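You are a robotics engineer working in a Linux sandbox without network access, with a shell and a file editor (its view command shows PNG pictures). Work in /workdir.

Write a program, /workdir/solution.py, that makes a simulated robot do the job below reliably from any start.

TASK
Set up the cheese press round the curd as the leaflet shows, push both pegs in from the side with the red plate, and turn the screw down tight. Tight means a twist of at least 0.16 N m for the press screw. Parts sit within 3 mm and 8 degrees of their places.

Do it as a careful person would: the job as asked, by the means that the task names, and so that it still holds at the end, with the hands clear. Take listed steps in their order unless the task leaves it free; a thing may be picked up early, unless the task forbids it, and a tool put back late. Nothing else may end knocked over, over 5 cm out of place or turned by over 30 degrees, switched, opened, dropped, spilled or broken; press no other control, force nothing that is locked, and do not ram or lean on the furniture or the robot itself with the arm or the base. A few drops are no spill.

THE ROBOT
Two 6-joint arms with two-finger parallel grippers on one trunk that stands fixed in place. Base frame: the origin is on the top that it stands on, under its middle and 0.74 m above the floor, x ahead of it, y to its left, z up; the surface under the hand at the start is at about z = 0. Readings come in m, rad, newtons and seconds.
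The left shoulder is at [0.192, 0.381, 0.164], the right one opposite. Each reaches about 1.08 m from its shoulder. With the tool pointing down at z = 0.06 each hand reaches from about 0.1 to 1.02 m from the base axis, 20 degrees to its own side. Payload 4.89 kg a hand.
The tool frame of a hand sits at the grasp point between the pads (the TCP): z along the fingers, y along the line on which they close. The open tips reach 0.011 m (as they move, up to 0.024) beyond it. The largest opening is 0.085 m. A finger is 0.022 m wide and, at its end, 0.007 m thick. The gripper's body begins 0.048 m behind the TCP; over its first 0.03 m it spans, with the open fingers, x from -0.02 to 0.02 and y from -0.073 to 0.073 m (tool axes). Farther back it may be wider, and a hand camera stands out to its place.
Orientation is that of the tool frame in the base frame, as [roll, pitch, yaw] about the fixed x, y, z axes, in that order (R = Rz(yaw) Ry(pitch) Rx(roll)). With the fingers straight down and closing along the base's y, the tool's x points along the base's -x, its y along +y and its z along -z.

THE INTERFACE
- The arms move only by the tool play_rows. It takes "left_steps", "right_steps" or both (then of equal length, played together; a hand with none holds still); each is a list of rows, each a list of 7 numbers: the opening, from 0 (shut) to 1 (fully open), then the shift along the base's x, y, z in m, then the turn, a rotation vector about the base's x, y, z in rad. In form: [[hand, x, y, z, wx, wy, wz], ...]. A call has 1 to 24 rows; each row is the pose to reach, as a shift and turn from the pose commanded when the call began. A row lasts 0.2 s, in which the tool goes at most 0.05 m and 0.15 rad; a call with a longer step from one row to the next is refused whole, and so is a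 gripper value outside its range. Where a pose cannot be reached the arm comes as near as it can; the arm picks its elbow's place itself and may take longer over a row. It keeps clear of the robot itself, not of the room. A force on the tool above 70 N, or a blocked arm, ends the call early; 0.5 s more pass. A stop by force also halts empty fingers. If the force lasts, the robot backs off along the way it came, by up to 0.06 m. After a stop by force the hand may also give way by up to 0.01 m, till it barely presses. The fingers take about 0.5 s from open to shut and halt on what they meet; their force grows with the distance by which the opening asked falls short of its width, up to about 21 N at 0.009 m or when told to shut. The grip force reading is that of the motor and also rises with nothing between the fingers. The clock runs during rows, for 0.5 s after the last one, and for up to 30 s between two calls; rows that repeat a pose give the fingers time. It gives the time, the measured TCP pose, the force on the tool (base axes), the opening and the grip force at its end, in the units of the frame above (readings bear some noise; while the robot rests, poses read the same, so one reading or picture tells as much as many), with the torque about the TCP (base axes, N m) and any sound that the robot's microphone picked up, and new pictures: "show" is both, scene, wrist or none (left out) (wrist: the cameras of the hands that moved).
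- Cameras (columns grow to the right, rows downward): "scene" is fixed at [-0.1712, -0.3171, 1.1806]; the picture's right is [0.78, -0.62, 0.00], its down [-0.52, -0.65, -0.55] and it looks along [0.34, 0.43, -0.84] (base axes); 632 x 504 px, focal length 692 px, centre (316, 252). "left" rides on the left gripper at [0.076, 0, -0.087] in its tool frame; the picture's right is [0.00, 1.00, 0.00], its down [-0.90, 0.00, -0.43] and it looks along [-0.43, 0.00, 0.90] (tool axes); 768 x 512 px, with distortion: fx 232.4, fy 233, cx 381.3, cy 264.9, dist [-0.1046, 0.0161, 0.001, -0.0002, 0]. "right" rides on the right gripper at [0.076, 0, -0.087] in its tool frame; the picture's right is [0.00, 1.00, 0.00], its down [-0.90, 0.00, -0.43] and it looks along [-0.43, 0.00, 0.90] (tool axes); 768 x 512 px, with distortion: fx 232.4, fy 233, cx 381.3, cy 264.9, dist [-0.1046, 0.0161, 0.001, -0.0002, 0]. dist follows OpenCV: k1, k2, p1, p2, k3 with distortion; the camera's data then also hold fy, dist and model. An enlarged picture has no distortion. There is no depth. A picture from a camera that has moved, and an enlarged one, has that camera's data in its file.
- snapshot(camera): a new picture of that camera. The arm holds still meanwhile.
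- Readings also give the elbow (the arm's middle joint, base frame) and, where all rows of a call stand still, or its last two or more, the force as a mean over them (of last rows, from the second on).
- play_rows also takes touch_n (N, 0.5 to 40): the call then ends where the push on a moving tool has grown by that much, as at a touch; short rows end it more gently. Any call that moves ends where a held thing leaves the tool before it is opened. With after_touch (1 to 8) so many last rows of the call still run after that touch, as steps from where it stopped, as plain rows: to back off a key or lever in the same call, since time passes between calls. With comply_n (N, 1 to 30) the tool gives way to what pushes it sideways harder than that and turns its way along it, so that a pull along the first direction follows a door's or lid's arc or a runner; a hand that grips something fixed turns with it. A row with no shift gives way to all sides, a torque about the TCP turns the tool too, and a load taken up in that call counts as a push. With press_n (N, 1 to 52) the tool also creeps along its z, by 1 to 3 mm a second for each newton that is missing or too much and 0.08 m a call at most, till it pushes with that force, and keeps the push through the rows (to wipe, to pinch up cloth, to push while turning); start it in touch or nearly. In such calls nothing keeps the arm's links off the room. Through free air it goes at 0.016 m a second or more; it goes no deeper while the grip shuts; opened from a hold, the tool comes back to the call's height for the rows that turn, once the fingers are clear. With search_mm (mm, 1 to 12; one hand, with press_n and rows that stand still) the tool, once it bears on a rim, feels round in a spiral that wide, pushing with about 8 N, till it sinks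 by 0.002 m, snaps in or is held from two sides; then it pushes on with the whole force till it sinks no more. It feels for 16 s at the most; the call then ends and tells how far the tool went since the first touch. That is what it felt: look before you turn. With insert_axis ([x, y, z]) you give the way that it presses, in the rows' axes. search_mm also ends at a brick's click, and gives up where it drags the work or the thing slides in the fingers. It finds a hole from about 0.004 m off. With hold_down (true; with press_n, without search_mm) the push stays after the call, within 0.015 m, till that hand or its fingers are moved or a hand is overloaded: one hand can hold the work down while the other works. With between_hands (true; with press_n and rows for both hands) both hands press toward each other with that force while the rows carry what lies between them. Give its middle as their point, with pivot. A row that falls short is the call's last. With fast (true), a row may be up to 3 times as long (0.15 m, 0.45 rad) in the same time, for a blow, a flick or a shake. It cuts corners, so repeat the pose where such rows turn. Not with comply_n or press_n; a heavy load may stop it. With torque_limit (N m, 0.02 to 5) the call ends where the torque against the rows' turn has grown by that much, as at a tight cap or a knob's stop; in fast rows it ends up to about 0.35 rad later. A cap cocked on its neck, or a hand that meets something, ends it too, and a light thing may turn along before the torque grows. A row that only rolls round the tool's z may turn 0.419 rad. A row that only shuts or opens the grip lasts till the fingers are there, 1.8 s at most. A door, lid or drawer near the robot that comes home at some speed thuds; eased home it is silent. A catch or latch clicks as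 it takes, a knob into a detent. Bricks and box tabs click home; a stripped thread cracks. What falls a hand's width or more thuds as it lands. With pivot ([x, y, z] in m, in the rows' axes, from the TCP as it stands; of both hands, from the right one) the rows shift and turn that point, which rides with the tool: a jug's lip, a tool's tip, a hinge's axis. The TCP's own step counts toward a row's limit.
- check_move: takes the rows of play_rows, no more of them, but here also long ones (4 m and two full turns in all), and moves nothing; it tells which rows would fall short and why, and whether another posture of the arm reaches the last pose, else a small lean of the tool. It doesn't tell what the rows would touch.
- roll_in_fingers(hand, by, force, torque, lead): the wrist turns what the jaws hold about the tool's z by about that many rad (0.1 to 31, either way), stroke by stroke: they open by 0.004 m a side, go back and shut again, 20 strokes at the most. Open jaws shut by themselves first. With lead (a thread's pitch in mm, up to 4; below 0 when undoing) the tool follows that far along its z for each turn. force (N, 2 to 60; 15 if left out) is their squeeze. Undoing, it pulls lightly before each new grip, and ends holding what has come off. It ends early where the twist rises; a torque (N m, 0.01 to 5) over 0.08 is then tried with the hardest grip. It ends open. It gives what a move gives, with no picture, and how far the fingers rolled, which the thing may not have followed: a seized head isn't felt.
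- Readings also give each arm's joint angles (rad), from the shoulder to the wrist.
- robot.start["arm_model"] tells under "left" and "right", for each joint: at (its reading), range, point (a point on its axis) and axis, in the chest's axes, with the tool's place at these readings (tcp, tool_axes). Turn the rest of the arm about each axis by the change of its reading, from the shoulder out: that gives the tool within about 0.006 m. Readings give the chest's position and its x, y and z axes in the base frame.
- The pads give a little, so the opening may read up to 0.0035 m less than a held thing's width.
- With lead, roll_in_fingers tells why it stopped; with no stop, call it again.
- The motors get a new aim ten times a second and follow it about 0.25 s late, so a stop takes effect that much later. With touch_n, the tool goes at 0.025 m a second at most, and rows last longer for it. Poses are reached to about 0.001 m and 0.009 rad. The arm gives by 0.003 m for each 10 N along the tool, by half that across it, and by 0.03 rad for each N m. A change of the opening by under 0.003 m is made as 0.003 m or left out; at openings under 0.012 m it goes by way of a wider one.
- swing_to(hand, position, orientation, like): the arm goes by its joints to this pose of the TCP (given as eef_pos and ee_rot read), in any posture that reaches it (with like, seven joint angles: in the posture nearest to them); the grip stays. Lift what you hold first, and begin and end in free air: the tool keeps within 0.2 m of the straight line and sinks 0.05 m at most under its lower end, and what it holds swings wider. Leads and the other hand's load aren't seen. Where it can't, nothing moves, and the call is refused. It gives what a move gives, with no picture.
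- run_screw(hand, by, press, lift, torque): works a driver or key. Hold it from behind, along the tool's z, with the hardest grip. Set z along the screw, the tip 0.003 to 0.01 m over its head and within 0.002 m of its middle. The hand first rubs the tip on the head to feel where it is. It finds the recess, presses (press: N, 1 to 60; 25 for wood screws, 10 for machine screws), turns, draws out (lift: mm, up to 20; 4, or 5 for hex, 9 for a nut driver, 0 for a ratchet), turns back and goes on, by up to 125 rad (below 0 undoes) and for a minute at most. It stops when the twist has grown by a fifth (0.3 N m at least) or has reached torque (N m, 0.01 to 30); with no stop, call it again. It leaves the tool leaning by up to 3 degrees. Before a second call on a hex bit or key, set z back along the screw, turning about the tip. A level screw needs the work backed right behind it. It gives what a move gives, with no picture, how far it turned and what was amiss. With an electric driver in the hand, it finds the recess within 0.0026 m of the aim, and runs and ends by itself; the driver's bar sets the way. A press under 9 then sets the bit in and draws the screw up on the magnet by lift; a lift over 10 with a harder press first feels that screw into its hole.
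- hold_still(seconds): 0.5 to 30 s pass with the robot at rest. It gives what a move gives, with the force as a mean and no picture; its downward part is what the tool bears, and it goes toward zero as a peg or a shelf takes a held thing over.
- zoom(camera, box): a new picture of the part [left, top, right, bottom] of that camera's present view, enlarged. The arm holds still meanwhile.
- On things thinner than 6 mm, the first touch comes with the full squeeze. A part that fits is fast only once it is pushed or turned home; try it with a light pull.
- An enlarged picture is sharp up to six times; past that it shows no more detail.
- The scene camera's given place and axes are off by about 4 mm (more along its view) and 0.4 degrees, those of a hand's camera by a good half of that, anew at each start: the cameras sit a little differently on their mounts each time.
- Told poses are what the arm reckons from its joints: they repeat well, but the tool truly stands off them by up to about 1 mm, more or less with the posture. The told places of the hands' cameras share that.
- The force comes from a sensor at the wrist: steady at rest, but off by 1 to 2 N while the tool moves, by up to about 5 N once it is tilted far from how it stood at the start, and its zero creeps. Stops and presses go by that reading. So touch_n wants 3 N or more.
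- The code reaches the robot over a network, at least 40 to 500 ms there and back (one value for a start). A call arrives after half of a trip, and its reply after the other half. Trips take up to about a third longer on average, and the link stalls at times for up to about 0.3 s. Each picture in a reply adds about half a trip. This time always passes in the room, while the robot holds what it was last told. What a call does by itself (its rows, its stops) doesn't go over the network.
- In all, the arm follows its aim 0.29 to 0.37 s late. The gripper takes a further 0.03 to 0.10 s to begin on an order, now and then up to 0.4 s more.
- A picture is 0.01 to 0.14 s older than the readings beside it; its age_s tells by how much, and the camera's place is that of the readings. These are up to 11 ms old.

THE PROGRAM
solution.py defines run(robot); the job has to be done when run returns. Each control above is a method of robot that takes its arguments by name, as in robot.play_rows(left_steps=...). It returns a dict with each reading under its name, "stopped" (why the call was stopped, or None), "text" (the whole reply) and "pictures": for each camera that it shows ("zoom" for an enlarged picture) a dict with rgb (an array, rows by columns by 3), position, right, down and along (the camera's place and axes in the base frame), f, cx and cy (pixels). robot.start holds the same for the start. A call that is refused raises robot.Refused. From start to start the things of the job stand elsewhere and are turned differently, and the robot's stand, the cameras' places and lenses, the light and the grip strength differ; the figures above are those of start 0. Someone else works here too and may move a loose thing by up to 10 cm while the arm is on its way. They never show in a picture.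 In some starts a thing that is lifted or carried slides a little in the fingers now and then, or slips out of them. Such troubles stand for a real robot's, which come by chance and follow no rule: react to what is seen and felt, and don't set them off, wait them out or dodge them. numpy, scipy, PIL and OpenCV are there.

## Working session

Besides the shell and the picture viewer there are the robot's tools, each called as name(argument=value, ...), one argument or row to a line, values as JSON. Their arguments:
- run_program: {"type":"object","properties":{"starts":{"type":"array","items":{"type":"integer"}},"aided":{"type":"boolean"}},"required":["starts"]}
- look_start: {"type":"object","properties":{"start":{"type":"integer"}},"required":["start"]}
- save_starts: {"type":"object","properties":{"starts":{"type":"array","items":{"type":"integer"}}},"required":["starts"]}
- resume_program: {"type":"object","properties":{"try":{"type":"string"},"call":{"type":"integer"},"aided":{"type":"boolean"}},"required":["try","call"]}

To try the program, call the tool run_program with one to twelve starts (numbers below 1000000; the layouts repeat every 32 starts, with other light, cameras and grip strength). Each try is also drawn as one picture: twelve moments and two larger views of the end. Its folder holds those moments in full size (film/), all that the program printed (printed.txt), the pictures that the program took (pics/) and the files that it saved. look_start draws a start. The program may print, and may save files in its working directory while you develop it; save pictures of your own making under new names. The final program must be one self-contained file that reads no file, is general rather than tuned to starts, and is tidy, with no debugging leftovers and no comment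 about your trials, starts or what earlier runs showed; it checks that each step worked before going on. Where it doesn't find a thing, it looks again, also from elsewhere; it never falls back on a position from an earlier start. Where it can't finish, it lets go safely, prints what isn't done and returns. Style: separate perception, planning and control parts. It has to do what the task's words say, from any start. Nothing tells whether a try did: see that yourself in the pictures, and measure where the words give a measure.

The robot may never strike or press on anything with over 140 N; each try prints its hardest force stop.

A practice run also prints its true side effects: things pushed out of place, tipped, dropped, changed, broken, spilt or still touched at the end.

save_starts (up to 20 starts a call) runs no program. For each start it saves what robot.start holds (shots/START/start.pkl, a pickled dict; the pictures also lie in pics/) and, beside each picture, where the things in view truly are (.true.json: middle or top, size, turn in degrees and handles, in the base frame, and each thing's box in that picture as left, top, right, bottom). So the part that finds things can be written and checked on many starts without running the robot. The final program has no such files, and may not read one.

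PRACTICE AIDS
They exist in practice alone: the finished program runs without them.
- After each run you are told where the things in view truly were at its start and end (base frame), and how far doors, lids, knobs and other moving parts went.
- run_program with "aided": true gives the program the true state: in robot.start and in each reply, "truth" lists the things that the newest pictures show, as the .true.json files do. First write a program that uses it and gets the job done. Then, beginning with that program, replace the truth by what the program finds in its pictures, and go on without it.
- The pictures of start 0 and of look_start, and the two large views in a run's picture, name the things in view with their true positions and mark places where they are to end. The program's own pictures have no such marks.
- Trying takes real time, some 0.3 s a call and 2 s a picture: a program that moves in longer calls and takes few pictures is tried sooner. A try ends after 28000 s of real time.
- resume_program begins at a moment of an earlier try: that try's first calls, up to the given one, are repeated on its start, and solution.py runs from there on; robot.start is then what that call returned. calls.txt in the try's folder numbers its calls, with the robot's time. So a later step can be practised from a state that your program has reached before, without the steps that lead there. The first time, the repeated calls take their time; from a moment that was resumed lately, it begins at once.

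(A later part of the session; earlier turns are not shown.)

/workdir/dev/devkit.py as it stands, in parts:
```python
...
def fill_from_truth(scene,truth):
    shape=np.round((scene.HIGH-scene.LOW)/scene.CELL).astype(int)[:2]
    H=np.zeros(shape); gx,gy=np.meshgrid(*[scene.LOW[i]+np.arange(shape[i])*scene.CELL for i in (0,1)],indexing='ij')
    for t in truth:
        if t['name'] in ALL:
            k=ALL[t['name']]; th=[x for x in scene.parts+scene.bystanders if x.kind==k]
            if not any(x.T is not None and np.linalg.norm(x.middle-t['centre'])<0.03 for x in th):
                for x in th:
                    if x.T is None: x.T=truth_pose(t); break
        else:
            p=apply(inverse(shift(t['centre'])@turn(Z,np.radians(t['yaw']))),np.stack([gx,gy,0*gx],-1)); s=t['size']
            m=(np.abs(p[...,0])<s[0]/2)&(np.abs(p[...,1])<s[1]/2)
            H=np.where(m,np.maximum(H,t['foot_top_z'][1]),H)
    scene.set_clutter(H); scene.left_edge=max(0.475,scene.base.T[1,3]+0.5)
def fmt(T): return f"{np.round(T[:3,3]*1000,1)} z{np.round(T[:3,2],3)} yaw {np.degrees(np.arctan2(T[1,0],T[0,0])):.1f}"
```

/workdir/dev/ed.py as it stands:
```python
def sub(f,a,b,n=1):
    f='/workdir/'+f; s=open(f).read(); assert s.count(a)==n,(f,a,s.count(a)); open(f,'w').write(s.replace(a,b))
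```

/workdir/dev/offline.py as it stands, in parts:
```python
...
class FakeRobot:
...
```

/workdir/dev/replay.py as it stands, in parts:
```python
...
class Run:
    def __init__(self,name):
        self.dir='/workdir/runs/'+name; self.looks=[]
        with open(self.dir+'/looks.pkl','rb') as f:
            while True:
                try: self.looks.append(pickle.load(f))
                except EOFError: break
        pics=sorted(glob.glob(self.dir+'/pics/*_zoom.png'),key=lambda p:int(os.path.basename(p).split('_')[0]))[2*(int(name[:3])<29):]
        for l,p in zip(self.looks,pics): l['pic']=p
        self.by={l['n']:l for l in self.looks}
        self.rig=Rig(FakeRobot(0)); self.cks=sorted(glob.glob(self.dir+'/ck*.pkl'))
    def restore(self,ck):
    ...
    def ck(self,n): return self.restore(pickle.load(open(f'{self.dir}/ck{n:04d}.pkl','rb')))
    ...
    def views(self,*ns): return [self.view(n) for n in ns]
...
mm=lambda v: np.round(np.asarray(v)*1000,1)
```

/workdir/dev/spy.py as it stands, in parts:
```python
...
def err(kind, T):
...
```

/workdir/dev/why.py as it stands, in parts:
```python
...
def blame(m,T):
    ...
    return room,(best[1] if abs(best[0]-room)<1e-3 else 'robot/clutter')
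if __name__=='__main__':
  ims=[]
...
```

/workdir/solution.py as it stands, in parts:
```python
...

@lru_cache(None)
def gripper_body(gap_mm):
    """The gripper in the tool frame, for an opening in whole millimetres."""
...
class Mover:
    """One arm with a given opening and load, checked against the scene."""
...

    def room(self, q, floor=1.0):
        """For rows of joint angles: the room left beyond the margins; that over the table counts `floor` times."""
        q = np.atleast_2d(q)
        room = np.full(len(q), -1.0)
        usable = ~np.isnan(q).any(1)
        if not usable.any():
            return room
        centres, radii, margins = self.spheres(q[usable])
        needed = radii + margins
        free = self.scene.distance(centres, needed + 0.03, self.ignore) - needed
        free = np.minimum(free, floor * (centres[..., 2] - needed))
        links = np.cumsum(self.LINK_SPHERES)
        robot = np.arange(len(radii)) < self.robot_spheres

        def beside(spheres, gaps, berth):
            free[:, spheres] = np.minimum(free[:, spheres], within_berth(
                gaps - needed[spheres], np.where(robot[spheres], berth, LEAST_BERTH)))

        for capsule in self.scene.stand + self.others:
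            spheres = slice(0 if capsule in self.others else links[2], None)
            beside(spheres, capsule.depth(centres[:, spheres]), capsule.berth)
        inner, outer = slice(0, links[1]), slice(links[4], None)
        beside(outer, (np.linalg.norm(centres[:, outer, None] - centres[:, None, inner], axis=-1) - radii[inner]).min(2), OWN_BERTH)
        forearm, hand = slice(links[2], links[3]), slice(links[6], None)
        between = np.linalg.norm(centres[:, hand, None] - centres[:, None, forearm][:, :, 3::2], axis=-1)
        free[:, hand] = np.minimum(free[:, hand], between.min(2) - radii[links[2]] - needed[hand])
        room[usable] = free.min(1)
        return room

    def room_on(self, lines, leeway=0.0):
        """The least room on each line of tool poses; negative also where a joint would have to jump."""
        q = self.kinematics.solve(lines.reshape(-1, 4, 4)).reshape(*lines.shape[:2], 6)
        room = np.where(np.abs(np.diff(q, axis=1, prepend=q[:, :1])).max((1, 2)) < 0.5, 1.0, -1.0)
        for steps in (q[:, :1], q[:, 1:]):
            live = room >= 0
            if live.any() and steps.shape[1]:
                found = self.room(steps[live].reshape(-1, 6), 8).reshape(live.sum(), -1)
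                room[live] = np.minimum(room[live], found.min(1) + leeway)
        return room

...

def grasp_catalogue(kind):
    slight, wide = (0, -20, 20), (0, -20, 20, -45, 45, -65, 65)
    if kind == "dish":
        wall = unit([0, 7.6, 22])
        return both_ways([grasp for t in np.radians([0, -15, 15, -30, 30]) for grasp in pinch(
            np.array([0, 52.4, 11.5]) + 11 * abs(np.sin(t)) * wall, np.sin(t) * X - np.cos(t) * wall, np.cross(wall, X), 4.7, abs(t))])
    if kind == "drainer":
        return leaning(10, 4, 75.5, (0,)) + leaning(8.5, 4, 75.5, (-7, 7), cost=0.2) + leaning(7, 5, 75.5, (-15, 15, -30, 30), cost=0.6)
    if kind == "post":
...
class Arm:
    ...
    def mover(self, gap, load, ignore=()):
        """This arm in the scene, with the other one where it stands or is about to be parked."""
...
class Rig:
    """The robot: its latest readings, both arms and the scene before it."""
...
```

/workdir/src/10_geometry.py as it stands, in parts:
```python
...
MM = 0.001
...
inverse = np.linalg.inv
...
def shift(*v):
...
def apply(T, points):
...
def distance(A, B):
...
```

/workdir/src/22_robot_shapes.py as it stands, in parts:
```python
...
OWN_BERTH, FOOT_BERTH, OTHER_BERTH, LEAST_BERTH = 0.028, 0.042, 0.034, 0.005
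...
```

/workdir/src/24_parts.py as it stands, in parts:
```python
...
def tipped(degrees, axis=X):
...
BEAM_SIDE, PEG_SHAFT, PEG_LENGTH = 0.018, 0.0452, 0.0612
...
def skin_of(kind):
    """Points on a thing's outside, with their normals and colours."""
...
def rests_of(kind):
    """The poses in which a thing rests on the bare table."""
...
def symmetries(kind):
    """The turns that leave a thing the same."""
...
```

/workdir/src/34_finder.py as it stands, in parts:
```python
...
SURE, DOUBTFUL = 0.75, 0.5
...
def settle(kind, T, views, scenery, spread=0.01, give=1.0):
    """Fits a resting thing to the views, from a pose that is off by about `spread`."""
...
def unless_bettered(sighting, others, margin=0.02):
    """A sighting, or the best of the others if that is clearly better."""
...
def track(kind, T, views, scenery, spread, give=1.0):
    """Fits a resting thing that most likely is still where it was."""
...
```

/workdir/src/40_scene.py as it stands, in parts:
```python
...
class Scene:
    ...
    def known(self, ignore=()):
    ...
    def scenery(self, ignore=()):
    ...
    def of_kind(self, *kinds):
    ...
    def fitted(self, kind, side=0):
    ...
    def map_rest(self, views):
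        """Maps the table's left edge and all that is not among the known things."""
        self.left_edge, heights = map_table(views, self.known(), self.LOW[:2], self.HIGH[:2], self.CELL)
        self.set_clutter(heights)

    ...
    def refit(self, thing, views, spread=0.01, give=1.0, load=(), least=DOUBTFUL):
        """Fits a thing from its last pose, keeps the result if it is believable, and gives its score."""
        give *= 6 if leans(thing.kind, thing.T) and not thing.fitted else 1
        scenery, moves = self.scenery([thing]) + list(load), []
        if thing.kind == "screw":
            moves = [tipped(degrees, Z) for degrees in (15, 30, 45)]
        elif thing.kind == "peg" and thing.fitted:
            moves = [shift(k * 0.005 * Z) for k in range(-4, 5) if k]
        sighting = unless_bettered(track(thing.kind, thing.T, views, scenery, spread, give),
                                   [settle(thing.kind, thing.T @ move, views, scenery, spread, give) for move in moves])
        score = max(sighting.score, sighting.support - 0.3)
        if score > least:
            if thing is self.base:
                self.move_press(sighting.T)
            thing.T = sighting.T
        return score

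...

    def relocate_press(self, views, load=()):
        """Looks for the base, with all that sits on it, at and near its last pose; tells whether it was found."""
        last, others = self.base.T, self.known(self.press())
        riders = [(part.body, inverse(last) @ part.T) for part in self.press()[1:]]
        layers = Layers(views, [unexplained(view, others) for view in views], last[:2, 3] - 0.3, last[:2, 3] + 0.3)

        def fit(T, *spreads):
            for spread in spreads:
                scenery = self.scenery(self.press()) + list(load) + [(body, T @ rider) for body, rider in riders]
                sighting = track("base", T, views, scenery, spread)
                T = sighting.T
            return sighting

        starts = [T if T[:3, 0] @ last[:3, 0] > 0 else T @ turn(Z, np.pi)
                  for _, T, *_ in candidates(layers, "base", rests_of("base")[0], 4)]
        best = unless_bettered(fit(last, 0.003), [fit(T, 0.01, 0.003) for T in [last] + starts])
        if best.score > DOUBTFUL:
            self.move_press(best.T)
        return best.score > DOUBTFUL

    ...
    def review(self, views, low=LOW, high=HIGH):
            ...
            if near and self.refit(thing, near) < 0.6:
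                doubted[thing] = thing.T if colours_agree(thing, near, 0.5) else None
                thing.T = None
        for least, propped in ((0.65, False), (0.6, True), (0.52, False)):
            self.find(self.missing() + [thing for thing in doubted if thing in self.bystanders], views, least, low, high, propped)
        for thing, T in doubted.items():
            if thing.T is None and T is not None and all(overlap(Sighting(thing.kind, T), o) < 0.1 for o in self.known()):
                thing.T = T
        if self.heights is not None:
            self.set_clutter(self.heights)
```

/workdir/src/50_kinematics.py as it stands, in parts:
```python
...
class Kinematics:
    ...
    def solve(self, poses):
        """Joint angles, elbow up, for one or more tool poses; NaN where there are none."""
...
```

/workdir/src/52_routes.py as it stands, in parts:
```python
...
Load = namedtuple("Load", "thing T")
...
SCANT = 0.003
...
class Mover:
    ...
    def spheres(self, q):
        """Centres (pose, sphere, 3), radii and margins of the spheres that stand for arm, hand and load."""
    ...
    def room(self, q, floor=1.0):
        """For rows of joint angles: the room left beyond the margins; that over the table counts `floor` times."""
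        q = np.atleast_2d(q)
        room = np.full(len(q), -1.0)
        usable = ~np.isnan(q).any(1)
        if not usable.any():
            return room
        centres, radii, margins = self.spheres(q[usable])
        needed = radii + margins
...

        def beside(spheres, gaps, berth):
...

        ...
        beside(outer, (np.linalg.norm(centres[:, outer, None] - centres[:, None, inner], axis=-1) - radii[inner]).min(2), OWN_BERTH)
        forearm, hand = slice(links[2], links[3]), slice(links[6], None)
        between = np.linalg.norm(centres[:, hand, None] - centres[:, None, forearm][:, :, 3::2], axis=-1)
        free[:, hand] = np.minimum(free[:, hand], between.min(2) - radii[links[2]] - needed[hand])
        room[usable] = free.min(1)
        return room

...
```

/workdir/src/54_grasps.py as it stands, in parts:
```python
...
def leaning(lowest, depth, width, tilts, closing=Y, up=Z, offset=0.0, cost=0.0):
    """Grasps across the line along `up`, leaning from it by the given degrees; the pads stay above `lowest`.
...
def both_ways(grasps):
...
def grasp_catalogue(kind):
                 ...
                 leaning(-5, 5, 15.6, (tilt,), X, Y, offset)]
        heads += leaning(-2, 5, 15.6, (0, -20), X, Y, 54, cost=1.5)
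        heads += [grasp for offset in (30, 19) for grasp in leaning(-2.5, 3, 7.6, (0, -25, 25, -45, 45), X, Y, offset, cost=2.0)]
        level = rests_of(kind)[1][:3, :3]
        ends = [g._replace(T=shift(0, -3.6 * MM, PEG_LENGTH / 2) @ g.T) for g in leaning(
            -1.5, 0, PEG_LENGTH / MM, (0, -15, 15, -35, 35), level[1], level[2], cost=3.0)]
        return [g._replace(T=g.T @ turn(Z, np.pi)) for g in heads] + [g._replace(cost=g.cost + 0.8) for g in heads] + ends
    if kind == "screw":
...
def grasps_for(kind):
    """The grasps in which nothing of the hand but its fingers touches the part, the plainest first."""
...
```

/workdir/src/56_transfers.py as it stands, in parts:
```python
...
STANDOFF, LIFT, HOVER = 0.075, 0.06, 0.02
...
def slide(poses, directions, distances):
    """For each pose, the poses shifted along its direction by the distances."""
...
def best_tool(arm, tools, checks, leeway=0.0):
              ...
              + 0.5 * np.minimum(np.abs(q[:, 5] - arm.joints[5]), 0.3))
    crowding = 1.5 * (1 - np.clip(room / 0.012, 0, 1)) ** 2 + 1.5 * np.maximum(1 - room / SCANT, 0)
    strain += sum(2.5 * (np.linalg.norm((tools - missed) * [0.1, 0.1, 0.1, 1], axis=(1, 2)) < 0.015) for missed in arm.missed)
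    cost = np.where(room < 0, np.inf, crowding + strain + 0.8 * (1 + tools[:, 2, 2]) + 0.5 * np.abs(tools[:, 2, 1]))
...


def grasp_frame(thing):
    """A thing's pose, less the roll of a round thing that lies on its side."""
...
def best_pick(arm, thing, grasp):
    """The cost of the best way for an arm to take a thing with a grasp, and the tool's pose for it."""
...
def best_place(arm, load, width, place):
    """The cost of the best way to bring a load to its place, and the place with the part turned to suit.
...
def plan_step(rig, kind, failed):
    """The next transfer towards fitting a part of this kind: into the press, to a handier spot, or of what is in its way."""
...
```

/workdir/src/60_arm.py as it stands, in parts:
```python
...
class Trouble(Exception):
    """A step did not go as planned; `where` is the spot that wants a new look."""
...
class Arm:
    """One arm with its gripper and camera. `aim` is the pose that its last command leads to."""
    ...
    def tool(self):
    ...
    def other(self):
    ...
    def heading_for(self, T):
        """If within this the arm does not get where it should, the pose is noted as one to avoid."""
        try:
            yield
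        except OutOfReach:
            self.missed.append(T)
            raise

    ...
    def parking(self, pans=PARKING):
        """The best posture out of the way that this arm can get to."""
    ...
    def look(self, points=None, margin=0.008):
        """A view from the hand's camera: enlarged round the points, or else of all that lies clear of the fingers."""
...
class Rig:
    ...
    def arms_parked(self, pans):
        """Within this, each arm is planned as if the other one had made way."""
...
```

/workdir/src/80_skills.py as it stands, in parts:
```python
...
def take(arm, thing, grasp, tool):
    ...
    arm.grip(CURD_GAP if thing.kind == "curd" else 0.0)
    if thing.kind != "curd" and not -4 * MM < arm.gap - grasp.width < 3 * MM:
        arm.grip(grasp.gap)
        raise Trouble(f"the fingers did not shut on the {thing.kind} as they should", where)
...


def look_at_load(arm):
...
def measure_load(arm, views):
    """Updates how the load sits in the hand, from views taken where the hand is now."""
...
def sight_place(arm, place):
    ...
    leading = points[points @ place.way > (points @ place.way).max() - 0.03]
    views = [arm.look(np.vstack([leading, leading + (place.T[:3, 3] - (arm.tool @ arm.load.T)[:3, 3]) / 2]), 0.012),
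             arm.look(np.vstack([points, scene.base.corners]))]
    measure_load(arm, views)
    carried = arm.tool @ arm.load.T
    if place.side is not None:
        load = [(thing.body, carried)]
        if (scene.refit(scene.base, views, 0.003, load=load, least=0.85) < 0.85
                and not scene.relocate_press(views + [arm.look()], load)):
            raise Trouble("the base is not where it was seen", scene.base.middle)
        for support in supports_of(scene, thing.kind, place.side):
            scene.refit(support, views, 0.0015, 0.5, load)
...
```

```bash
cd /workdir; cat > /tmp/e.py <<'EOF'
exec(open('/workdir/dev/ed.py').read())
sub('src/52_routes.py','''        forearm, hand = slice(links[2], links[3]), slice(links[6], None)
        between = np.linalg.norm(centres[:, hand, None] - centres[:, None, forearm][:, :, 3::2], axis=-1)
        free[:, hand] = np.minimum(free[:, hand], between.min(2) - radii[links[2]] - needed[hand])
''','''        lower_arm, hand = np.r_[links[2] + 3:links[3]:2, links[3]:links[4]], links[6] + np.flatnonzero(self.hand[:, :2].any(1))
        beside(hand, np.linalg.norm(centres[:, hand, None] - centres[:, None, lower_arm], axis=-1).min(2) - radii[links[2]], OWN_BERTH)
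''')
sub('src/56_transfers.py','''+ 1.5 * np.maximum(1 - room / SCANT, 0)
''','''+ (1.5 + len(arm.missed)) * np.maximum(1 - room / SCANT, 0)
''')
sub('src/54_grasps.py','''        heads += leaning(-2, 5, 15.6, (0, -20), X, Y, 54, cost=1.5)
''','''        heads += [g._replace(T=tipped(roll, Z) @ g.T) for roll in (-7.5, 7.5) for tilt, offset in ((0, 57), (-30, 50.5))
                  for g in leaning(-3.8, 5, 15.6, (tilt,), X, Y, offset, cost=0.8)] + leaning(-2.4, 5, 15.6, (0,), X, Y, 55, cost=2.5)
''')
sub('src/54_grasps.py','''        ends = [g._replace(T=shift(0, -3.6 * MM, PEG_LENGTH / 2) @ g.T) for g in leaning(
            -1.5, 0, PEG_LENGTH / MM, (0, -15, 15, -35, 35), level[1], level[2], cost=3.0)]
''','''        ends = both_ways([g._replace(T=shift(PEG_LENGTH / 2 * Z) @ g.T) for offset in (0, -6.5, 6.5) for g in leaning(
            -4.2, 0, PEG_LENGTH / MM, (0,), level[1], level[2], offset, 3.0 + abs(offset) / 10)])
''')
sub('src/80_skills.py','''    if thing.kind != "curd" and not -4 * MM < arm.gap - grasp.width < 3 * MM:
''','''    if thing.kind != "curd" and not -(8 if thing.kind == "screw" else 4) * MM < arm.gap - grasp.width < 3 * MM:
''')
sub('src/80_skills.py','''    views = [arm.look(np.vstack([leading, leading + (place.T[:3, 3] - (arm.tool @ arm.load.T)[:3, 3]) / 2]), 0.012),
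             arm.look(np.vstack([points, scene.base.corners]))]
    measure_load(arm, views)
    carried = arm.tool @ arm.load.T
    if place.side is not None:
        load = [(thing.body, carried)]
        if (scene.refit(scene.base, views, 0.003, load=load, least=0.85) < 0.85
                and not scene.relocate_press(views + [arm.look()], load)):
            raise Trouble("the base is not where it was seen", scene.base.middle)
''','''    views = [arm.look(np.vstack([leading, leading + (place.T[:3, 3] - (arm.tool @ arm.load.T)[:3, 3]) / 2]), 0.012),
             arm.look(np.vstack([points, scene.base.corners]))] + [look_at_load(arm) for _ in range(thing.kind == "screw")]
    measure_load(arm, views)
    carried = arm.tool @ arm.load.T
    if place.side is not None:
        load = [(thing.body, carried)]
        if not scene.press_stands(views, load) and not scene.relocate_press(views + [arm.look()], load):
            raise Trouble("the base is not where it was seen", scene.base.middle)
''')
sub('src/40_scene.py','''    def relocate_press(self, views, load=()):''','''    def press_stands(self, views, load):
        """Whether the views plainly show the press at its last pose: by its beam if that is on, or else by its base."""
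        beam = self.fitted("beam")
        return (beam is not None and self.refit(beam, views, 0.0015, 0.5, load, SURE) > SURE
                or self.refit(self.base, views, 0.003, load=load, least=0.85) > 0.85)

    def relocate_press(self, views, load=()):''')
sub('src/40_scene.py','''        scenery, moves = self.scenery([thing]) + list(load), []
        if thing.kind == "screw":
            moves = [tipped(degrees, Z) for degrees in (15, 30, 45)]
        elif thing.kind == "peg" and thing.fitted:
            moves = [shift(k * 0.005 * Z) for k in range(-4, 5) if k]
        sighting = unless_bettered(track(thing.kind, thing.T, views, scenery, spread, give),
                                   [settle(thing.kind, thing.T @ move, views, scenery, spread, give) for move in moves])
''','''        scenery, searches = self.scenery([thing]) + list(load), []
        if thing.kind in ("peg", "screw") and thing.fitted:
            searches.append([shift(k * 0.005 * Z) for k in range(-5, 5) if k])
        if thing.kind == "screw":
            searches.append([tipped(degrees, Z) for degrees in (15, 30, 45)])
        sighting = track(thing.kind, thing.T, views, scenery, spread, give)
        for moves in searches:
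            sighting = unless_bettered(sighting, [settle(thing.kind, (sighting.T if moves is searches[-1] and len(searches) > 1 else thing.T) @ move,
                                                         views, scenery, spread, give) for move in moves])
''')
EOF
python /tmp/e.py; grep -n "def set_clutter" -A 8 src/40_scene.py; python - <<'EOF'
exec(open('/workdir/dev/offline.py').read())
T=rests_of('peg')[1]; print(np.round(T,4)); print(apply(T,[[0,0,0],[0,0,PEG_LENGTH/2],[0,0,PEG_LENGTH]]))
EOF
```

```text
130:    def set_clutter(self, heights):
131-        """Takes heights over the table's cells as obstacles, except where known things stand."""
132-        covered = np.zeros(heights.shape, np.uint8)
133-        for thing in self.known():
134-            cells = np.round((apply(thing.T, skin_of(thing.kind)[0]) - self.LOW) / self.CELL).astype(np.int32)
135-            cv2.fillConvexPoly(covered, cv2.convexHull(cells[:, [1, 0]].copy()), 1)
136-        self.heights = np.where(ndimage.binary_dilation(covered, iterations=3), 0, heights)
137-        levels = np.arange(0, self.HIGH[2], self.CELL, np.float32)
138-        squared = np.ones((*heights.shape, len(levels)), np.float32)
[[ 1.      0.      0.      0.    ]
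 [ 0.      0.1097 -0.994   0.0304]
 [ 0.      0.994   0.1097  0.0032]
 [ 0.      0.      0.      1.    ]]
[[ 0.00000000e+00  3.04152052e-02  3.23016949e-03]
 [ 0.00000000e+00  3.46944695e-18  6.58803941e-03]
 [ 0.00000000e+00 -3.04152052e-02  9.94590933e-03]]
```

```bash
cd /workdir; cat > /tmp/e.py <<'EOF'
exec(open('/workdir/dev/ed.py').read())
s=open('src/40_scene.py').read()
a=s.index("        scenery, searches = "); b=s.index("        score = max(sighting.score, sighting.support - 0.3)")
s=s[:a]+'''        scenery = self.scenery([thing]) + list(load)

        def tried(poses):
            return [settle(thing.kind, T, views, scenery, spread, give) for T in poses]

        sighting = track(thing.kind, thing.T, views, scenery, spread, give)
        if thing.kind in ("peg", "screw") and thing.fitted:
            sighting = unless_bettered(sighting, tried(thing.T @ shift(k * 0.005 * Z) for k in range(-5, 5) if k))
        if thing.kind == "screw":
            sighting = unless_bettered(sighting, tried(sighting.T @ tipped(degrees, Z) for degrees in (15, 30, 45)))
'''+s[b:]
open('src/40_scene.py','w').write(s)
sub('src/54_grasps.py','-4.2, 0, PEG_LENGTH','-5.2, 0, PEG_LENGTH')
sub('src/40_scene.py','''    def set_clutter(self, heights):
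        """Takes heights over the table's cells as obstacles, except where known things stand."""
        covered = np.zeros(heights.shape, np.uint8)
        for thing in self.known():
            cells = np.round((apply(thing.T, skin_of(thing.kind)[0]) - self.LOW) / self.CELL).astype(np.int32)
            cv2.fillConvexPoly(covered, cv2.convexHull(cells[:, [1, 0]].copy()), 1)
        self.heights = np.where(ndimage.binary_dilation(covered, iterations=3), 0, heights)
''','''    def footprint(self, thing):
        """A mask of the table's cells that a thing covers."""
        covered = np.zeros(np.round((self.HIGH - self.LOW)[:2] / self.CELL).astype(int), np.uint8)
        cells = np.round((apply(thing.T, skin_of(thing.kind)[0]) - self.LOW) / self.CELL).astype(np.int32)
        return cv2.fillConvexPoly(covered, cv2.convexHull(cells[:, [1, 0]].copy()), 1) > 0

    def set_clutter(self, heights, explained):
        """Takes heights over the table's cells as obstacles, except at the things that explain them."""
        covered = np.any([heights < 0] + [self.footprint(thing) for thing in explained], 0)
        self.heights = np.where(ndimage.binary_dilation(covered, iterations=3), 0, heights)
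''')
sub('src/40_scene.py','self.set_clutter(heights)','self.set_clutter(heights, self.known())')
sub('src/40_scene.py','''        if self.heights is not None:
            self.set_clutter(self.heights)''','''        if self.heights is not None:
            self.set_clutter(self.heights, [thing for thing in self.known() if np.mean(self.heights[self.footprint(thing)] > 0) > 0.5])''')
sub('src/60_arm.py','''        """If within this the arm does not get where it should, the pose is noted as one to avoid."""
        try:
            yield
        except OutOfReach:
''','''        """If within this the arm does not get where it should, the pose is noted as one to avoid."""
        try:
            yield
        except OutOfReach:
''')
EOF
python /tmp/e.py; sed -i 's/set_clutter(ck\[.heights.\])/set_clutter(ck["heights"], [])/' dev/replay.py dev/spy.py; sed -i 's/scene.set_clutter(H)/scene.set_clutter(H, scene.known())/' dev/devkit.py; grep -n set_clutter dev/*.py | cut -c1-150; python dev/build.py; cat > /tmp/a.py <<'EOF'
exec(open('/workdir/dev/replay.py').read())
def show(P): print(P and f'{P.thing.kind} {P.arm.name} cost {P.cost:.2f} g{P.grasp.cost:.2f} w{P.grasp.width*1000:.0f}/{P.grasp.gap*1000:.0f} z{np.round(P.tool[:3,2],2)} y{np.round(P.tool[:3,1],2)} side {P.place.side} at {np.round(P.thing.middle,3)} park {P.parking[0]:.1f}')
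R=Run('036_start16')
print(len(grasps_for('peg')))
for n in (349,382,408,435,461):
    rig=R.ck(n)
    if n>349:
        k=min(m for m in R.by if m>n+15); l=R.by[k]; S=rig.scene
        for t,v in zip(S.parts,l['things']): t.T=v[0]
        S.set_clutter(pickle.load(open(R.dir+'/ck0349.pkl','rb'))['heights'],[])
    t=time.time(); show(plan_step(rig,'peg',[])); print(time.time()-t)
R=Run('036_start8')
for ns in ((425,),(442,443)):
    vs=R.views(*ns); S=R.rig.scene; s=S.of_kind('screw')[0]; s.fitted=ns[0]>425; t=time.time(); print(S.refit(s,vs,0.002,3),R.err('screw',s.T),time.time()-t)
EOF
python /tmp/a.py
```

```text
dev/devkit.py:27:    scene.set_clutter(H, scene.known()); scene.left_edge=max(0.475,scene.base.T[1,3]+0.5)
dev/replay.py:21:        if ck.get('heights') is not None: S.set_clutter(ck["heights"], [])
dev/spy.py:34:    if ck.get('heights') is not None: S.set_clutter(ck["heights"], [])
2928 lines
138
peg right cost 1.80 g0.35 w16/34 z[ 0.21 -0.11 -0.97] y[0.48 0.88 0.  ] side -1 at [ 0.391 -0.374  0.006] park -1.0
0.6593177318572998
None
11.419497013092041
None
14.613779067993164
None
11.77251648902893
None
14.438597679138184
0.578511965355584 [ 0.4 -0.5 15.4] 0.28398609161376953
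0.6178428368850983 [0.7 0.  1. ] 1.208594799041748
```

```bash
cd /workdir; ls runs/036_start16 | grep -v ck0 | head; ls -la . | head -30; git status 2>&1 | head -3; cat dev/load.py
```

```text
calls.txt
film
film.png
log.txt
looks.pkl
pics
printed.txt
solution.py
total 188
drwxr-xr-x  9 agent agent   4096 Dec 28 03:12 .
drwxr-xr-x 22 root  root    4096 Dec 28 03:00 ..
drwxr-xr-x  3 agent agent   4096 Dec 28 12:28 dev
drwxr-xr-x  2 agent agent   4096 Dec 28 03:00 pics
drwxr-xr-x 76 agent agent   4096 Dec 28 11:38 runs
drwxr-xr-x 22 agent agent   4096 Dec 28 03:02 shots
-rw-r--r--  1 agent agent 145117 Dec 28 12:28 solution.py
drwxr-xr-x  2 agent agent   4096 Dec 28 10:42 src
drwxr-xr-x  3 agent agent   4096 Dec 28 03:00 start0
drwxr-xr-x  2 agent agent   4096 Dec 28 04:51 viz
bash: line 323: git: command not found
import glob,sys,os
def load(ns, upto=99, root='/workdir/src'):
    for f in sorted(glob.glob(root+'/*.py')):
        if int(os.path.basename(f)[:2])<=upto:
            exec(compile(open(f).read(),f,'exec'),ns)
```

```bash
cd /workdir; cat > /tmp/a.py <<'EOF'
exec(open('/workdir/dev/replay.py').read())
exec(open('/workdir/dev/why.py').read().split("if __name__")[0].split('\n',1)[1])
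def show(P): print(P and f'{P.thing.kind} {P.arm.name} cost {P.cost:.2f} g{P.grasp.cost:.2f} w{P.grasp.width*1000:.0f}/{P.grasp.gap*1000:.0f} z{np.round(P.tool[:3,2],2)} y{np.round(P.tool[:3,1],2)} side {P.place.side} at {np.round(P.thing.middle,3)} park {P.parking[0]:.1f}')
R=Run('036_start16')
rig=R.ck(349); S=rig.scene
P=plan_step(rig,'peg',[]); show(P)
print(S.heights.max(), S.clutter.shape)
m=P.arm.mover(P.grasp.gap,None,[P.thing]); print([blame(m,P.tool@shift(0,0,-b)) for b in (0,0.03,0.075)])
S.set_clutter(S.heights,S.known())
P=plan_step(rig,'peg',[]); show(P)
old=open('runs/036_start16/solution.py').read()
import re
i=old.index('    def room(self, q, floor=1.0):'); j=old.index('    def room_on')
import textwrap
ns=globals(); exec(textwrap.dedent(old[i:j]),ns); new=Mover.room; Mover.room=room
P=plan_step(rig,'peg',[]); show(P)
i=old.index('def grasp_catalogue'); j=old.index('@lru_cache(None)\ndef grasps_for'); exec(old[i:j],ns); grasps_for.cache_clear()
P=plan_step(rig,'peg',[]); show(P)
EOF
python /tmp/a.py; diff <(sed -n '1,/development logging/p' runs/036_start16/solution.py) solution.py | head -120
```

```text
peg right cost 1.80 g0.35 w16/34 z[ 0.21 -0.11 -0.97] y[0.48 0.88 0.  ] side -1 at [ 0.391 -0.374  0.006] park -1.0
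0.28250000000000003 (160, 370, 80)
[(np.float64(0.006307244366141863), 'robot/clutter'), (np.float64(0.01693217160160325), 'robot/clutter'), (np.float64(0.04006786129638213), 'robot/clutter')]
peg right cost 1.80 g0.35 w16/34 z[ 0.21 -0.11 -0.97] y[0.48 0.88 0.  ] side -1 at [ 0.391 -0.374  0.006] park -1.0
peg right cost 1.80 g0.35 w16/34 z[ 0.21 -0.11 -0.97] y[0.48 0.88 0.  ] side -1 at [ 0.391 -0.374  0.006] park -1.0
peg right cost 1.80 g0.35 w16/34 z[ 0.21 -0.11 -0.97] y[0.48 0.88 0.  ] side -1 at [ 0.391 -0.374  0.006] park -1.0
1300c1300
<         self.set_clutter(heights)
---
>         self.set_clutter(heights, self.known())
1302,1307c1302,1310
<     def set_clutter(self, heights):
<         """Takes heights over the table's cells as obstacles, except where known things stand."""
<         covered = np.zeros(heights.shape, np.uint8)
<         for thing in self.known():
<             cells = np.round((apply(thing.T, skin_of(thing.kind)[0]) - self.LOW) / self.CELL).astype(np.int32)
<             cv2.fillConvexPoly(covered, cv2.convexHull(cells[:, [1, 0]].copy()), 1)
---
>     def footprint(self, thing):
>         """A mask of the table's cells that a thing covers."""
>         covered = np.zeros(np.round((self.HIGH - self.LOW)[:2] / self.CELL).astype(int), np.uint8)
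>         cells = np.round((apply(thing.T, skin_of(thing.kind)[0]) - self.LOW) / self.CELL).astype(np.int32)
>         return cv2.fillConvexPoly(covered, cv2.convexHull(cells[:, [1, 0]].copy()), 1) > 0
> 
>     def set_clutter(self, heights, explained):
>         """Takes heights over the table's cells as obstacles, except at the things that explain them."""
>         covered = np.any([heights < 0] + [self.footprint(thing) for thing in explained], 0)
1321c1324,1331
<         scenery, moves = self.scenery([thing]) + list(load), []
---
>         scenery = self.scenery([thing]) + list(load)
> 
>         def tried(poses):
>             return [settle(thing.kind, T, views, scenery, spread, give) for T in poses]
> 
>         sighting = track(thing.kind, thing.T, views, scenery, spread, give)
>         if thing.kind in ("peg", "screw") and thing.fitted:
>             sighting = unless_bettered(sighting, tried(thing.T @ shift(k * 0.005 * Z) for k in range(-5, 5) if k))
1323,1327c1333
<             moves = [tipped(degrees, Z) for degrees in (15, 30, 45)]
<         elif thing.kind == "peg" and thing.fitted:
<             moves = [shift(k * 0.005 * Z) for k in range(-4, 5) if k]
<         sighting = unless_bettered(track(thing.kind, thing.T, views, scenery, spread, give),
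<                                    [settle(thing.kind, thing.T @ move, views, scenery, spread, give) for move in moves])
---
>             sighting = unless_bettered(sighting, tried(sighting.T @ tipped(degrees, Z) for degrees in (15, 30, 45)))
1343a1350,1355
>     def press_stands(self, views, load):
>         """Whether the views plainly show the press at its last pose: by its beam if that is on, or else by its base."""
>         beam = self.fitted("beam")
>         return (beam is not None and self.refit(beam, views, 0.0015, 0.5, load, SURE) > SURE
>                 or self.refit(self.base, views, 0.003, load=load, least=0.85) > 0.85)
> 
1411c1423
<             self.set_clutter(self.heights)
---
>             self.set_clutter(self.heights, [thing for thing in self.known() if np.mean(self.heights[self.footprint(thing)] > 0) > 0.5])
1574,1576c1586,1587
<         forearm, hand = slice(links[2], links[3]), slice(links[6], None)
<         between = np.linalg.norm(centres[:, hand, None] - centres[:, None, forearm][:, :, 3::2], axis=-1)
<         free[:, hand] = np.minimum(free[:, hand], between.min(2) - radii[links[2]] - needed[hand])
---
>         lower_arm, hand = np.r_[links[2] + 3:links[3]:2, links[3]:links[4]], links[6] + np.flatnonzero(self.hand[:, :2].any(1))
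>         beside(hand, np.linalg.norm(centres[:, hand, None] - centres[:, None, lower_arm], axis=-1).min(2) - radii[links[2]], OWN_BERTH)
1705c1716,1717
<         heads += leaning(-2, 5, 15.6, (0, -20), X, Y, 54, cost=1.5)
---
>         heads += [g._replace(T=tipped(roll, Z) @ g.T) for roll in (-7.5, 7.5) for tilt, offset in ((0, 57), (-30, 50.5))
>                   for g in leaning(-3.8, 5, 15.6, (tilt,), X, Y, offset, cost=0.8)] + leaning(-2.4, 5, 15.6, (0,), X, Y, 55, cost=2.5)
1708,1709c1720,1721
<         ends = [g._replace(T=shift(0, -3.6 * MM, PEG_LENGTH / 2) @ g.T) for g in leaning(
<             -1.5, 0, PEG_LENGTH / MM, (0, -15, 15, -35, 35), level[1], level[2], cost=3.0)]
---
>         ends = both_ways([g._replace(T=shift(PEG_LENGTH / 2 * Z) @ g.T) for offset in (0, -6.5, 6.5) for g in leaning(
>             -5.2, 0, PEG_LENGTH / MM, (0,), level[1], level[2], offset, 3.0 + abs(offset) / 10)])
1878c1890
<     crowding = 1.5 * (1 - np.clip(room / 0.012, 0, 1)) ** 2 + 1.5 * np.maximum(1 - room / SCANT, 0)
---
>     crowding = 1.5 * (1 - np.clip(room / 0.012, 0, 1)) ** 2 + (1.5 + len(arm.missed)) * np.maximum(1 - room / SCANT, 0)
2538c2550
<     if thing.kind != "curd" and not -4 * MM < arm.gap - grasp.width < 3 * MM:
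---
>     if thing.kind != "curd" and not -(8 if thing.kind == "screw" else 4) * MM < arm.gap - grasp.width < 3 * MM:
2575c2587
<              arm.look(np.vstack([points, scene.base.corners]))]
---
>              arm.look(np.vstack([points, scene.base.corners]))] + [look_at_load(arm) for _ in range(thing.kind == "screw")]
2580,2581c2592
<         if (scene.refit(scene.base, views, 0.003, load=load, least=0.85) < 0.85
<                 and not scene.relocate_press(views + [arm.look()], load)):
---
>         if not scene.press_stands(views, load) and not scene.relocate_press(views + [arm.look()], load):
2918,2920d2928
< 
< 
< # ---- development logging (never part of the final program)
```

```bash
cd /workdir; cat > /tmp/a.py <<'EOF'
exec(open('/workdir/dev/replay.py').read())
for s in (0,5,8,16):
    rig=Rig(FakeRobot(s)); print(s,[mm(a.kinematics.base) for a in rig.arms], rig.state['chest axes'] if 'chest axes' in rig.state else '')
R=Run('036_start16')
rig=R.ck(349); S=rig.scene
l=R.by[349]; ck=pickle.load(open(R.dir+'/ck0349.pkl','rb'))
for t,v,w in zip(S.parts+S.bystanders,l['things'],ck['things']): print(t.kind, v[1:],w[1:], None if w[0] is None else mm(t.middle))
EOF
python /tmp/a.py; grep -an "ck\|TROUBLE" runs/036_start16/log.txt | head; sed -n '/development logging/,$p' runs/036_start16/solution.py | grep -n "_ck" 
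```

```text
0 [array([ 59.8, 420. , 164.1]), array([  59.8, -420. ,  164.1])] [[1.0, -0.0004, 0.0], [0.0004, 1.0, 0.0], [0.0, 0.0, 1.0]]
5 [array([ 60.1, 419.9, 163.8]), array([  60.1, -420.1,  163.8])] [[1.0, -0.0004, 0.0], [0.0004, 1.0, 0.0], [0.0, 0.0, 1.0]]
8 [array([ 60.1, 420. , 164.1]), array([  60.1, -420. ,  164.1])] [[1.0, -0.0004, 0.0], [0.0004, 1.0, 0.0], [0.0, 0.0, 1.0]]
16 [array([ 60.1, 419.9, 164.1]), array([  60.1, -420.1,  164.1])] [[1.0, -0.0004, 0.0], [0.0004, 1.0, 0.0], [0.0, 0.0, 1.0]]
base (False, False, 0) (False, False, 0) [337.8  12.2  20.4]
dish (False, True, 0) (False, True, 0) [338.8  12.3  47.8]
drainer (False, True, 0) (False, True, 0) [337.6  11.2  48.3]
curd (False, True, 0) (False, True, 0) [337.5  11.   62.5]
hoop (False, True, 0) (False, True, 0) [338.   11.1  70.2]
follower (False, True, 0) (False, True, 0) [338.1  11.7  96.9]
block (False, True, 0) (False, True, 0) [338.1  11.9 114.5]
post (False, True, 1) (False, True, 1) [337.9 -75.7 107.5]
post (False, True, -1) (False, True, -1) [337.8 100.2 107.5]
beam (False, True, 0) (False, True, 0) [337.7  12.6 169.1]
peg (False, False, 0) (False, False, 0) [ 390.7 -373.8    6.3]
peg (False, True, 1) (False, True, 1) [334.9 -75.7 181.1]
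screw (False, False, 0) (False, False, 0) [ 381.2 -180.5   15.1]
leaflet (False, False, 0) (False, False, 0) [621.1  46.3 134.2]
leaflet (False, False, 0) (False, False, 0) None
holder (False, False, 0) (False, False, 0) [ 445.  -240.4   17.1]
rest (False, False, 0) (False, False, 0) [ 260.3 -340.1    6.4]
saucer (False, False, 0) (False, False, 0) [409.5 337.8   6.5]
4:[41 76s c67] |     found | peg 0.95 [ 0.39 -0.37] | curd 0.92 [0.55 0.37] | peg 0.88 [ 0.24 -0.24] | screw 0.87 [ 0.38 -0.18] | post 0.86 [ 0.45 -0.06] | post 0.84 [ 0.29 -0.21] | block 0.80 [ 0.32 -0.13] | rest 0.72 [ 0.26 -0.34] | follower 0.77 [ 0.19 -0.16]
115:[228 524s c182] == block block left cost 1.18 g0.00 w40/58 tilt 0 side 0 at [ 0.321 -0.133  0.013] park -1.0
116:[231 530s c183]     refit block 0.91 v1 d[-0.5  0.2  0.3] r0 e[0.6 0.3 0.6]
117:[233 532s c183]     refit block 0.84 v1 d[ 0.  -0.5  0.1] r0 e[ 0.6 -0.2  0.7]
120:[239 541s c183]     held block 0.84 d[-0.  -0.5 -0.4] r[ 1.  5. -1.] e[ 0.1 -0.3  1. ]
121:[242 544s c183]     held block 0.90 d[-0.  -0.4 -0.5] r[ 2.  7. -1.] e[0.3 0.2 1.4]
124:[245 546s c184]     held block 0.90 d[ 0.1 -0.4 -0.5] r[ 1. 10. -0.] e[0.8 0.3 0.6]
128:[247 552s c184]   pushed block [-0.6  0.3  4. ]
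129:[251 557s c185]     refit block 0.93 v1 d[0.1 0.4 1.3] r1 e[0.2 0.4 1.3]
130:[251 557s c185]   seat block True [0.7 0.2 2.7]
82:def _ck(job):
85:hook(Job, 'recover', _ck)
```

```bash
cd /workdir; cat > /tmp/a.py <<'EOF'
exec(open('/workdir/dev/replay.py').read())
def show(P): print(P and f'{P.thing.kind} {P.arm.name} cost {P.cost:.2f} g{P.grasp.cost:.2f} w{P.grasp.width*1000:.0f}/{P.grasp.gap*1000:.0f} z{np.round(P.tool[:3,2],2)} y{np.round(P.tool[:3,1],2)} side {P.place.side} at {np.round(P.thing.middle,3)} park {P.parking[0]:.1f}')
R=Run('036_start16')
for s in (0,16):
    R.rig=Rig(FakeRobot(s)); k=R.rig.arms[1].kinematics; print(np.round(k.limits,2).tolist(),k.hand,k.wrist,k.wrist_offset)
    for n in (324,349): show(plan_step(R.ck(n),'peg',[]))
for n in (68,324,349,358,382):
    h=pickle.load(open(R.dir+f'/ck{n:04d}.pkl','rb'))['heights']; print(n,h.sum())
EOF
python /tmp/a.py; grep -a "==" runs/036_start16/log.txt | cut -c1-120 | head -14
```

```text
[[-2.93, 2.93], [-1.62, 1.91], [0.07, 2.82], [-1.11, 4.72], [-2.93, 2.93], [-3.01, 3.01]] 0.24205014 0.10000402000000001 0.13397216000000003
peg right cost 1.80 g0.35 w16/34 z[ 0.21 -0.11 -0.97] y[0.48 0.88 0.  ] side 1 at [ 0.391 -0.374  0.006] park -1.0
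peg right cost 1.80 g0.35 w16/34 z[ 0.21 -0.11 -0.97] y[0.48 0.88 0.  ] side -1 at [ 0.391 -0.374  0.006] park -1.0
[[-2.93, 2.93], [-1.62, 1.91], [0.07, 2.82], [-1.11, 4.72], [-2.93, 2.93], [-3.01, 3.01]] 0.24208061 0.10002623999999997 0.13397971999999997
peg right cost 2.40 g0.35 w16/34 z[-0.32 -0.3  -0.9 ] y[-0.69  0.72  0.  ] side 1 at [ 0.237 -0.24   0.006] park -1.0
peg left cost 1.49 g0.35 w16/34 z[ 0.21 -0.11 -0.97] y[0.48 0.88 0.  ] side -1 at [ 0.391 -0.374  0.006] park -2.1
68 978.8275
324 978.8275
349 978.8275
358 978.8275
382 978.025
[68 175s c94] == dish dish left cost 1.35 g0.00 w5/23 tilt 19 side 0 at [0.268 0.231 0.012] park -1.0
[95 245s c121] == drainer drainer left cost 4.59 g1.12 w76/85 tilt 30 side 0 at [0.228 0.367 0.012] park -1.0
[118 299s c129] == curd curd left cost 2.38 g0.00 w56/74 tilt 0 side 0 at [0.554 0.372 0.019] park -1.0
[142 343s c132] == hoop hoop right cost 0.89 g0.00 w67/85 tilt 0 side 0 at [0.45  0.202 0.027] park -1.0
[177 410s c167] == follower post right cost 4.09 g1.65 w28/46 tilt 29 side None at [ 0.287 -0.211  0.017] park -1.0
[201 469s c173] == follower follower left cost 0.98 g0.00 w22/40 tilt 0 side 0 at [ 0.189 -0.156  0.015] park -1.0
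[228 524s c182] == block block left cost 1.18 g0.00 w40/58 tilt 0 side 0 at [ 0.321 -0.133  0.013] park -1.0
[251 557s c185] == post post left cost 0.53 g0.00 w20/38 tilt 0 side -1 at [0.28  0.24  0.096] park -1.0
[274 591s c187] == post post left cost 0.54 g0.00 w20/38 tilt 0 side 1 at [ 0.448 -0.059  0.095] park -1.0
[298 624s c189] == beam beam right cost 0.41 g0.00 w36/54 tilt 0 side 0 at [0.144 0.014 0.014] park -1.0
[324 672s c193] == peg peg right cost 2.40 g0.35 w16/34 tilt 26 side 1 at [ 0.237 -0.24   0.006] park -1.0
[349 714s c202] == peg peg right cost 3.21 g1.85 w16/34 tilt 20 side -1 at [ 0.391 -0.374  0.006] park -1.0
[372 771s c223] == peg peg right cost 7.48 g2.35 w16/23 tilt 20 side -1 at [ 0.385 -0.398  0.007] park -1.0
[396 847s c263] == peg peg left cost 8.04 g4.11 w61/68 tilt 10 side None at [ 0.39  -0.402  0.006] park -2.1
```

```bash
cd /workdir; cat > /tmp/a.py <<'EOF'
exec(open('/workdir/dev/replay.py').read())
R=Run('036_start16')
rig=R.ck(349); P=plan_step(rig,'peg',[]); g=P.grasp; tool=P.tool; place=P.place
for s in (0,16):
    R.rig=Rig(FakeRobot(s)); rig=R.ck(349); arm=rig.arms[1]; thing=rig.scene.parts[10]
    with rig.arms_parked(Arm.PARKING):
        tools=tool[None]; print(np.round(arm.kinematics.solve(tools),3), np.round(arm.other.planned_parking,2))
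        for m,l in [(arm.mover(g.gap, None, [thing]), slide(tools, -tools[:, :3, 2], np.linspace(0, STANDOFF, 7))),(arm.mover(g.width, None, [thing]), tools[:, None]),(arm.mover(g.width, Load(thing, inverse(g.T))), slide(tools, Z, np.linspace(LIFT, 0.025, 4)))]:
            print(mm(m.room(m.kinematics.solve(l[0]),8)))
        print(best_pick(arm,thing,g)[0], best_place(arm,Load(thing,inverse(g.T)),g.width,place)[0])
        T=best_place(arm,Load(thing,inverse(g.T)),g.width,place)[1].T@g.T; print(np.round(arm.kinematics.solve(T),3))
        if s==0: T0=T
        print(np.round(arm.kinematics.solve(slide(T0[None],-place.way,[0,0.03,place.entry+HOVER])[0]),3))
EOF
python /tmp/a.py
```

```text
[[-0.188 -0.13   2.76   2.857  1.645  0.308]] [-1.   -0.15  1.72  1.57  1.57  0.  ]
[ 6.3 10.2 14.9 20.3 26.3 32.9 40.1]
[6.3]
[33.1 29.  24.9 18.4]
0.4453523959992528 0.6835476235760403
[1.024 0.177 1.84  2.206 1.866 0.99 ]
[[1.024 0.177 1.84  2.206 1.866 0.99 ]
 [1.073 0.156 1.861 2.191 1.875 1.041]
 [1.128 0.137 1.878 2.172 1.884 1.098]]
[[nan nan nan nan nan nan]] [-1.   -0.15  1.72  1.57  1.57  0.  ]
[-1000.     10.     14.7    20.1    26.1    32.8    39.9]
[-1000.]
[33.1 29.  24.7 18.2]
inf 0.6835657250186175
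[1.024 0.177 1.84  2.205 1.866 0.99 ]
[[1.024 0.177 1.84  2.205 1.866 0.99 ]
 [1.074 0.156 1.861 2.19  1.875 1.041]
 [1.129 0.137 1.878 2.171 1.884 1.099]]
```

```bash
cd /workdir; sed -i "s/self.rig=Rig(FakeRobot(0));/s=int(name.split('start')[1].split('_')[0]); self.rig=Rig(FakeRobot(s if s<20 else 0));/" dev/replay.py; cat > /tmp/a.py <<'EOF'
exec(open('/workdir/dev/replay.py').read())
exec(open('/workdir/dev/why.py').read().split("if __name__")[0].split('\n',1)[1])
R=Run('036_start16'); ims=[]
for n in (382,408):
    rig=R.ck(n); k=min(m for m in R.by if m>n+15); l=R.by[k]; S=rig.scene
    for t,v in zip(S.parts,l['things']): t.T=v[0]
    S.set_clutter(pickle.load(open(R.dir+'/ck0349.pkl','rb'))['heights'],[])
    th=S.parts[10]; res=[]
    with rig.arms_parked(Arm.PARKING_FAR_OUT):
      for arm in rig.arms:
        for g in grasps_for('peg'):
            tools=grasp_frame(th)@symmetries('peg')@g.T; tools=tools[(tools[:,2,2]<-0.35)&(np.abs(tools[:,2,1])<0.4)]
            for tl in tools:
                m=arm.mover(g.gap,None,[th]); q=m.kinematics.solve(tl[None])
                if np.isnan(q).any(): continue
                c,r,mg=m.spheres(q); d=S.distance(c,r+mg+0.03,[th])[0]-r-mg; i=d.argmin()
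                res.append((mm(m.room(q,8)[0]).item(),arm.name,round(g.cost,2),round(g.width*1000),round(g.gap*1000),int(i-45),mm(d[i]).item(),mm(c[0,i]).tolist(),mm(r[i]).item()))
    print(mm(th.middle),*sorted(res,reverse=True)[:6],sep='\n'); print(*[r for r in sorted(res,reverse=True) if r[3]==61][:4],sep='\n')
EOF
python /tmp/a.py
```

```text
[ 389.5 -401.7    6.5]
(1.3, 'right', np.float64(3.65), 61, 79, 11, 1.3, [435.7, -410.2, 7.6], 0.0)
(1.3, 'right', np.float64(3.65), 61, 79, 3, 1.3, [435.7, -410.2, 7.6], 0.0)
(1.3, 'left', np.float64(3.65), 61, 79, 11, 1.3, [435.7, -410.2, 7.6], 0.0)
(1.3, 'left', np.float64(3.65), 61, 79, 3, 1.3, [435.7, -410.2, 7.6], 0.0)
(-1.4, 'right', np.float64(4.15), 61, 68, 152, -1.4, [430.1, -412.1, 46.1], 6.0)
(-1.4, 'left', np.float64(4.15), 61, 68, 152, -1.4, [430.1, -412.1, 46.1], 6.0)
(1.3, 'right', np.float64(3.65), 61, 79, 11, 1.3, [435.7, -410.2, 7.6], 0.0)
(1.3, 'right', np.float64(3.65), 61, 79, 3, 1.3, [435.7, -410.2, 7.6], 0.0)
(1.3, 'left', np.float64(3.65), 61, 79, 11, 1.3, [435.7, -410.2, 7.6], 0.0)
(1.3, 'left', np.float64(3.65), 61, 79, 3, 1.3, [435.7, -410.2, 7.6], 0.0)
[ 389.6 -400.8    7.4]
(1.6, 'right', np.float64(3.65), 61, 79, 11, 1.6, [435.7, -409.9, 8.5], 0.0)
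(1.6, 'right', np.float64(3.65), 61, 79, 3, 1.6, [435.7, -409.9, 8.5], 0.0)
(1.6, 'left', np.float64(3.65), 61, 79, 11, 1.6, [435.7, -409.9, 8.5], 0.0)
(1.6, 'left', np.float64(3.65), 61, 79, 3, 1.6, [435.7, -409.9, 8.5], 0.0)
(-0.6, 'right', np.float64(4.15), 61, 68, 152, -0.6, [430.0, -411.7, 46.9], 6.0)
(-0.6, 'left', np.float64(4.15), 61, 68, 152, -0.6, [430.0, -411.7, 46.9], 6.0)
(1.6, 'right', np.float64(3.65), 61, 79, 11, 1.6, [435.7, -409.9, 8.5], 0.0)
(1.6, 'right', np.float64(3.65), 61, 79, 3, 1.6, [435.7, -409.9, 8.5], 0.0)
(1.6, 'left', np.float64(3.65), 61, 79, 11, 1.6, [435.7, -409.9, 8.5], 0.0)
(1.6, 'left', np.float64(3.65), 61, 79, 3, 1.6, [435.7, -409.9, 8.5], 0.0)
```

```bash
cd /workdir; cat > /tmp/a.py <<'EOF'
exec(open('/workdir/dev/replay.py').read())
R=Run('036_start16'); ims=[]
for n in (382,):
    rig=R.ck(n); k=min(m for m in R.by if m>n+15); l=R.by[k]; S=rig.scene
    for t,v in zip(S.parts,l['things']): t.T=v[0]
    S.set_clutter(pickle.load(open(R.dir+'/ck0349.pkl','rb'))['heights'],[])
    thing=S.parts[10]
    with rig.arms_parked(Arm.PARKING_FAR_OUT):
      for arm in rig.arms:
        for g in grasps_for('peg'):
          if g.width>0.05 and abs(g.cost-3.65)<0.01:
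            tools=grasp_frame(thing)@symmetries('peg')@g.T; tools=tools[(tools[:,2,2]<-0.99)]
            out=[]
            for m,l in [(arm.mover(g.gap, None, [thing]), slide(tools, -tools[:, :3, 2], np.linspace(0, STANDOFF, 7))),(arm.mover(g.width, None, [thing]), tools[:, None]),(arm.mover(g.width, Load(thing, inverse(g.T))), slide(tools, Z, np.linspace(LIFT, 0.025, 4)))]:
                out.append(mm(m.room(m.kinematics.solve(l[0]),8)))
            print(arm.name,*out,best_pick(arm,thing,g)[0])
EOF
python /tmp/a.py
```

```text
left [-1.8 -0.2  4.8  5.9 10.1 14.5 14.8] [-1.9] [12.3  8.5  5.9  3.9] inf
left [-11.5  -8.3  -7.3  -6.1  -1.6   1.9   1.9] [-11.1] [ 2.3 -2.  -6.  -6.8] inf
left [-5.4 -0.2  4.8  5.9 10.1 14.5 14.8] [-5.4] [12.3  8.5  5.9  3.9] inf
left [-11.5  -8.3  -7.3  -6.1  -1.6   1.9   1.9] [-11.1] [ 2.3 -2.  -6.  -6.8] inf
right [-1.8 -0.2  4.8  5.9 10.1 14.5 14.8] [-1.9] [12.3  8.5  5.9  3.9] inf
right [-11.5  -8.3  -7.3  -6.1  -1.6   1.9   1.9] [-11.1] [ 2.3 -2.  -6.  -6.8] inf
right [-5.4 -0.2  4.8  5.9 10.1 14.5 14.8] [-5.4] [12.3  8.5  5.9  3.9] inf
right [-11.5  -8.3  -7.3  -6.1  -1.6   1.9   1.9] [-11.1] [ 2.3 -2.  -6.  -6.8] inf
```

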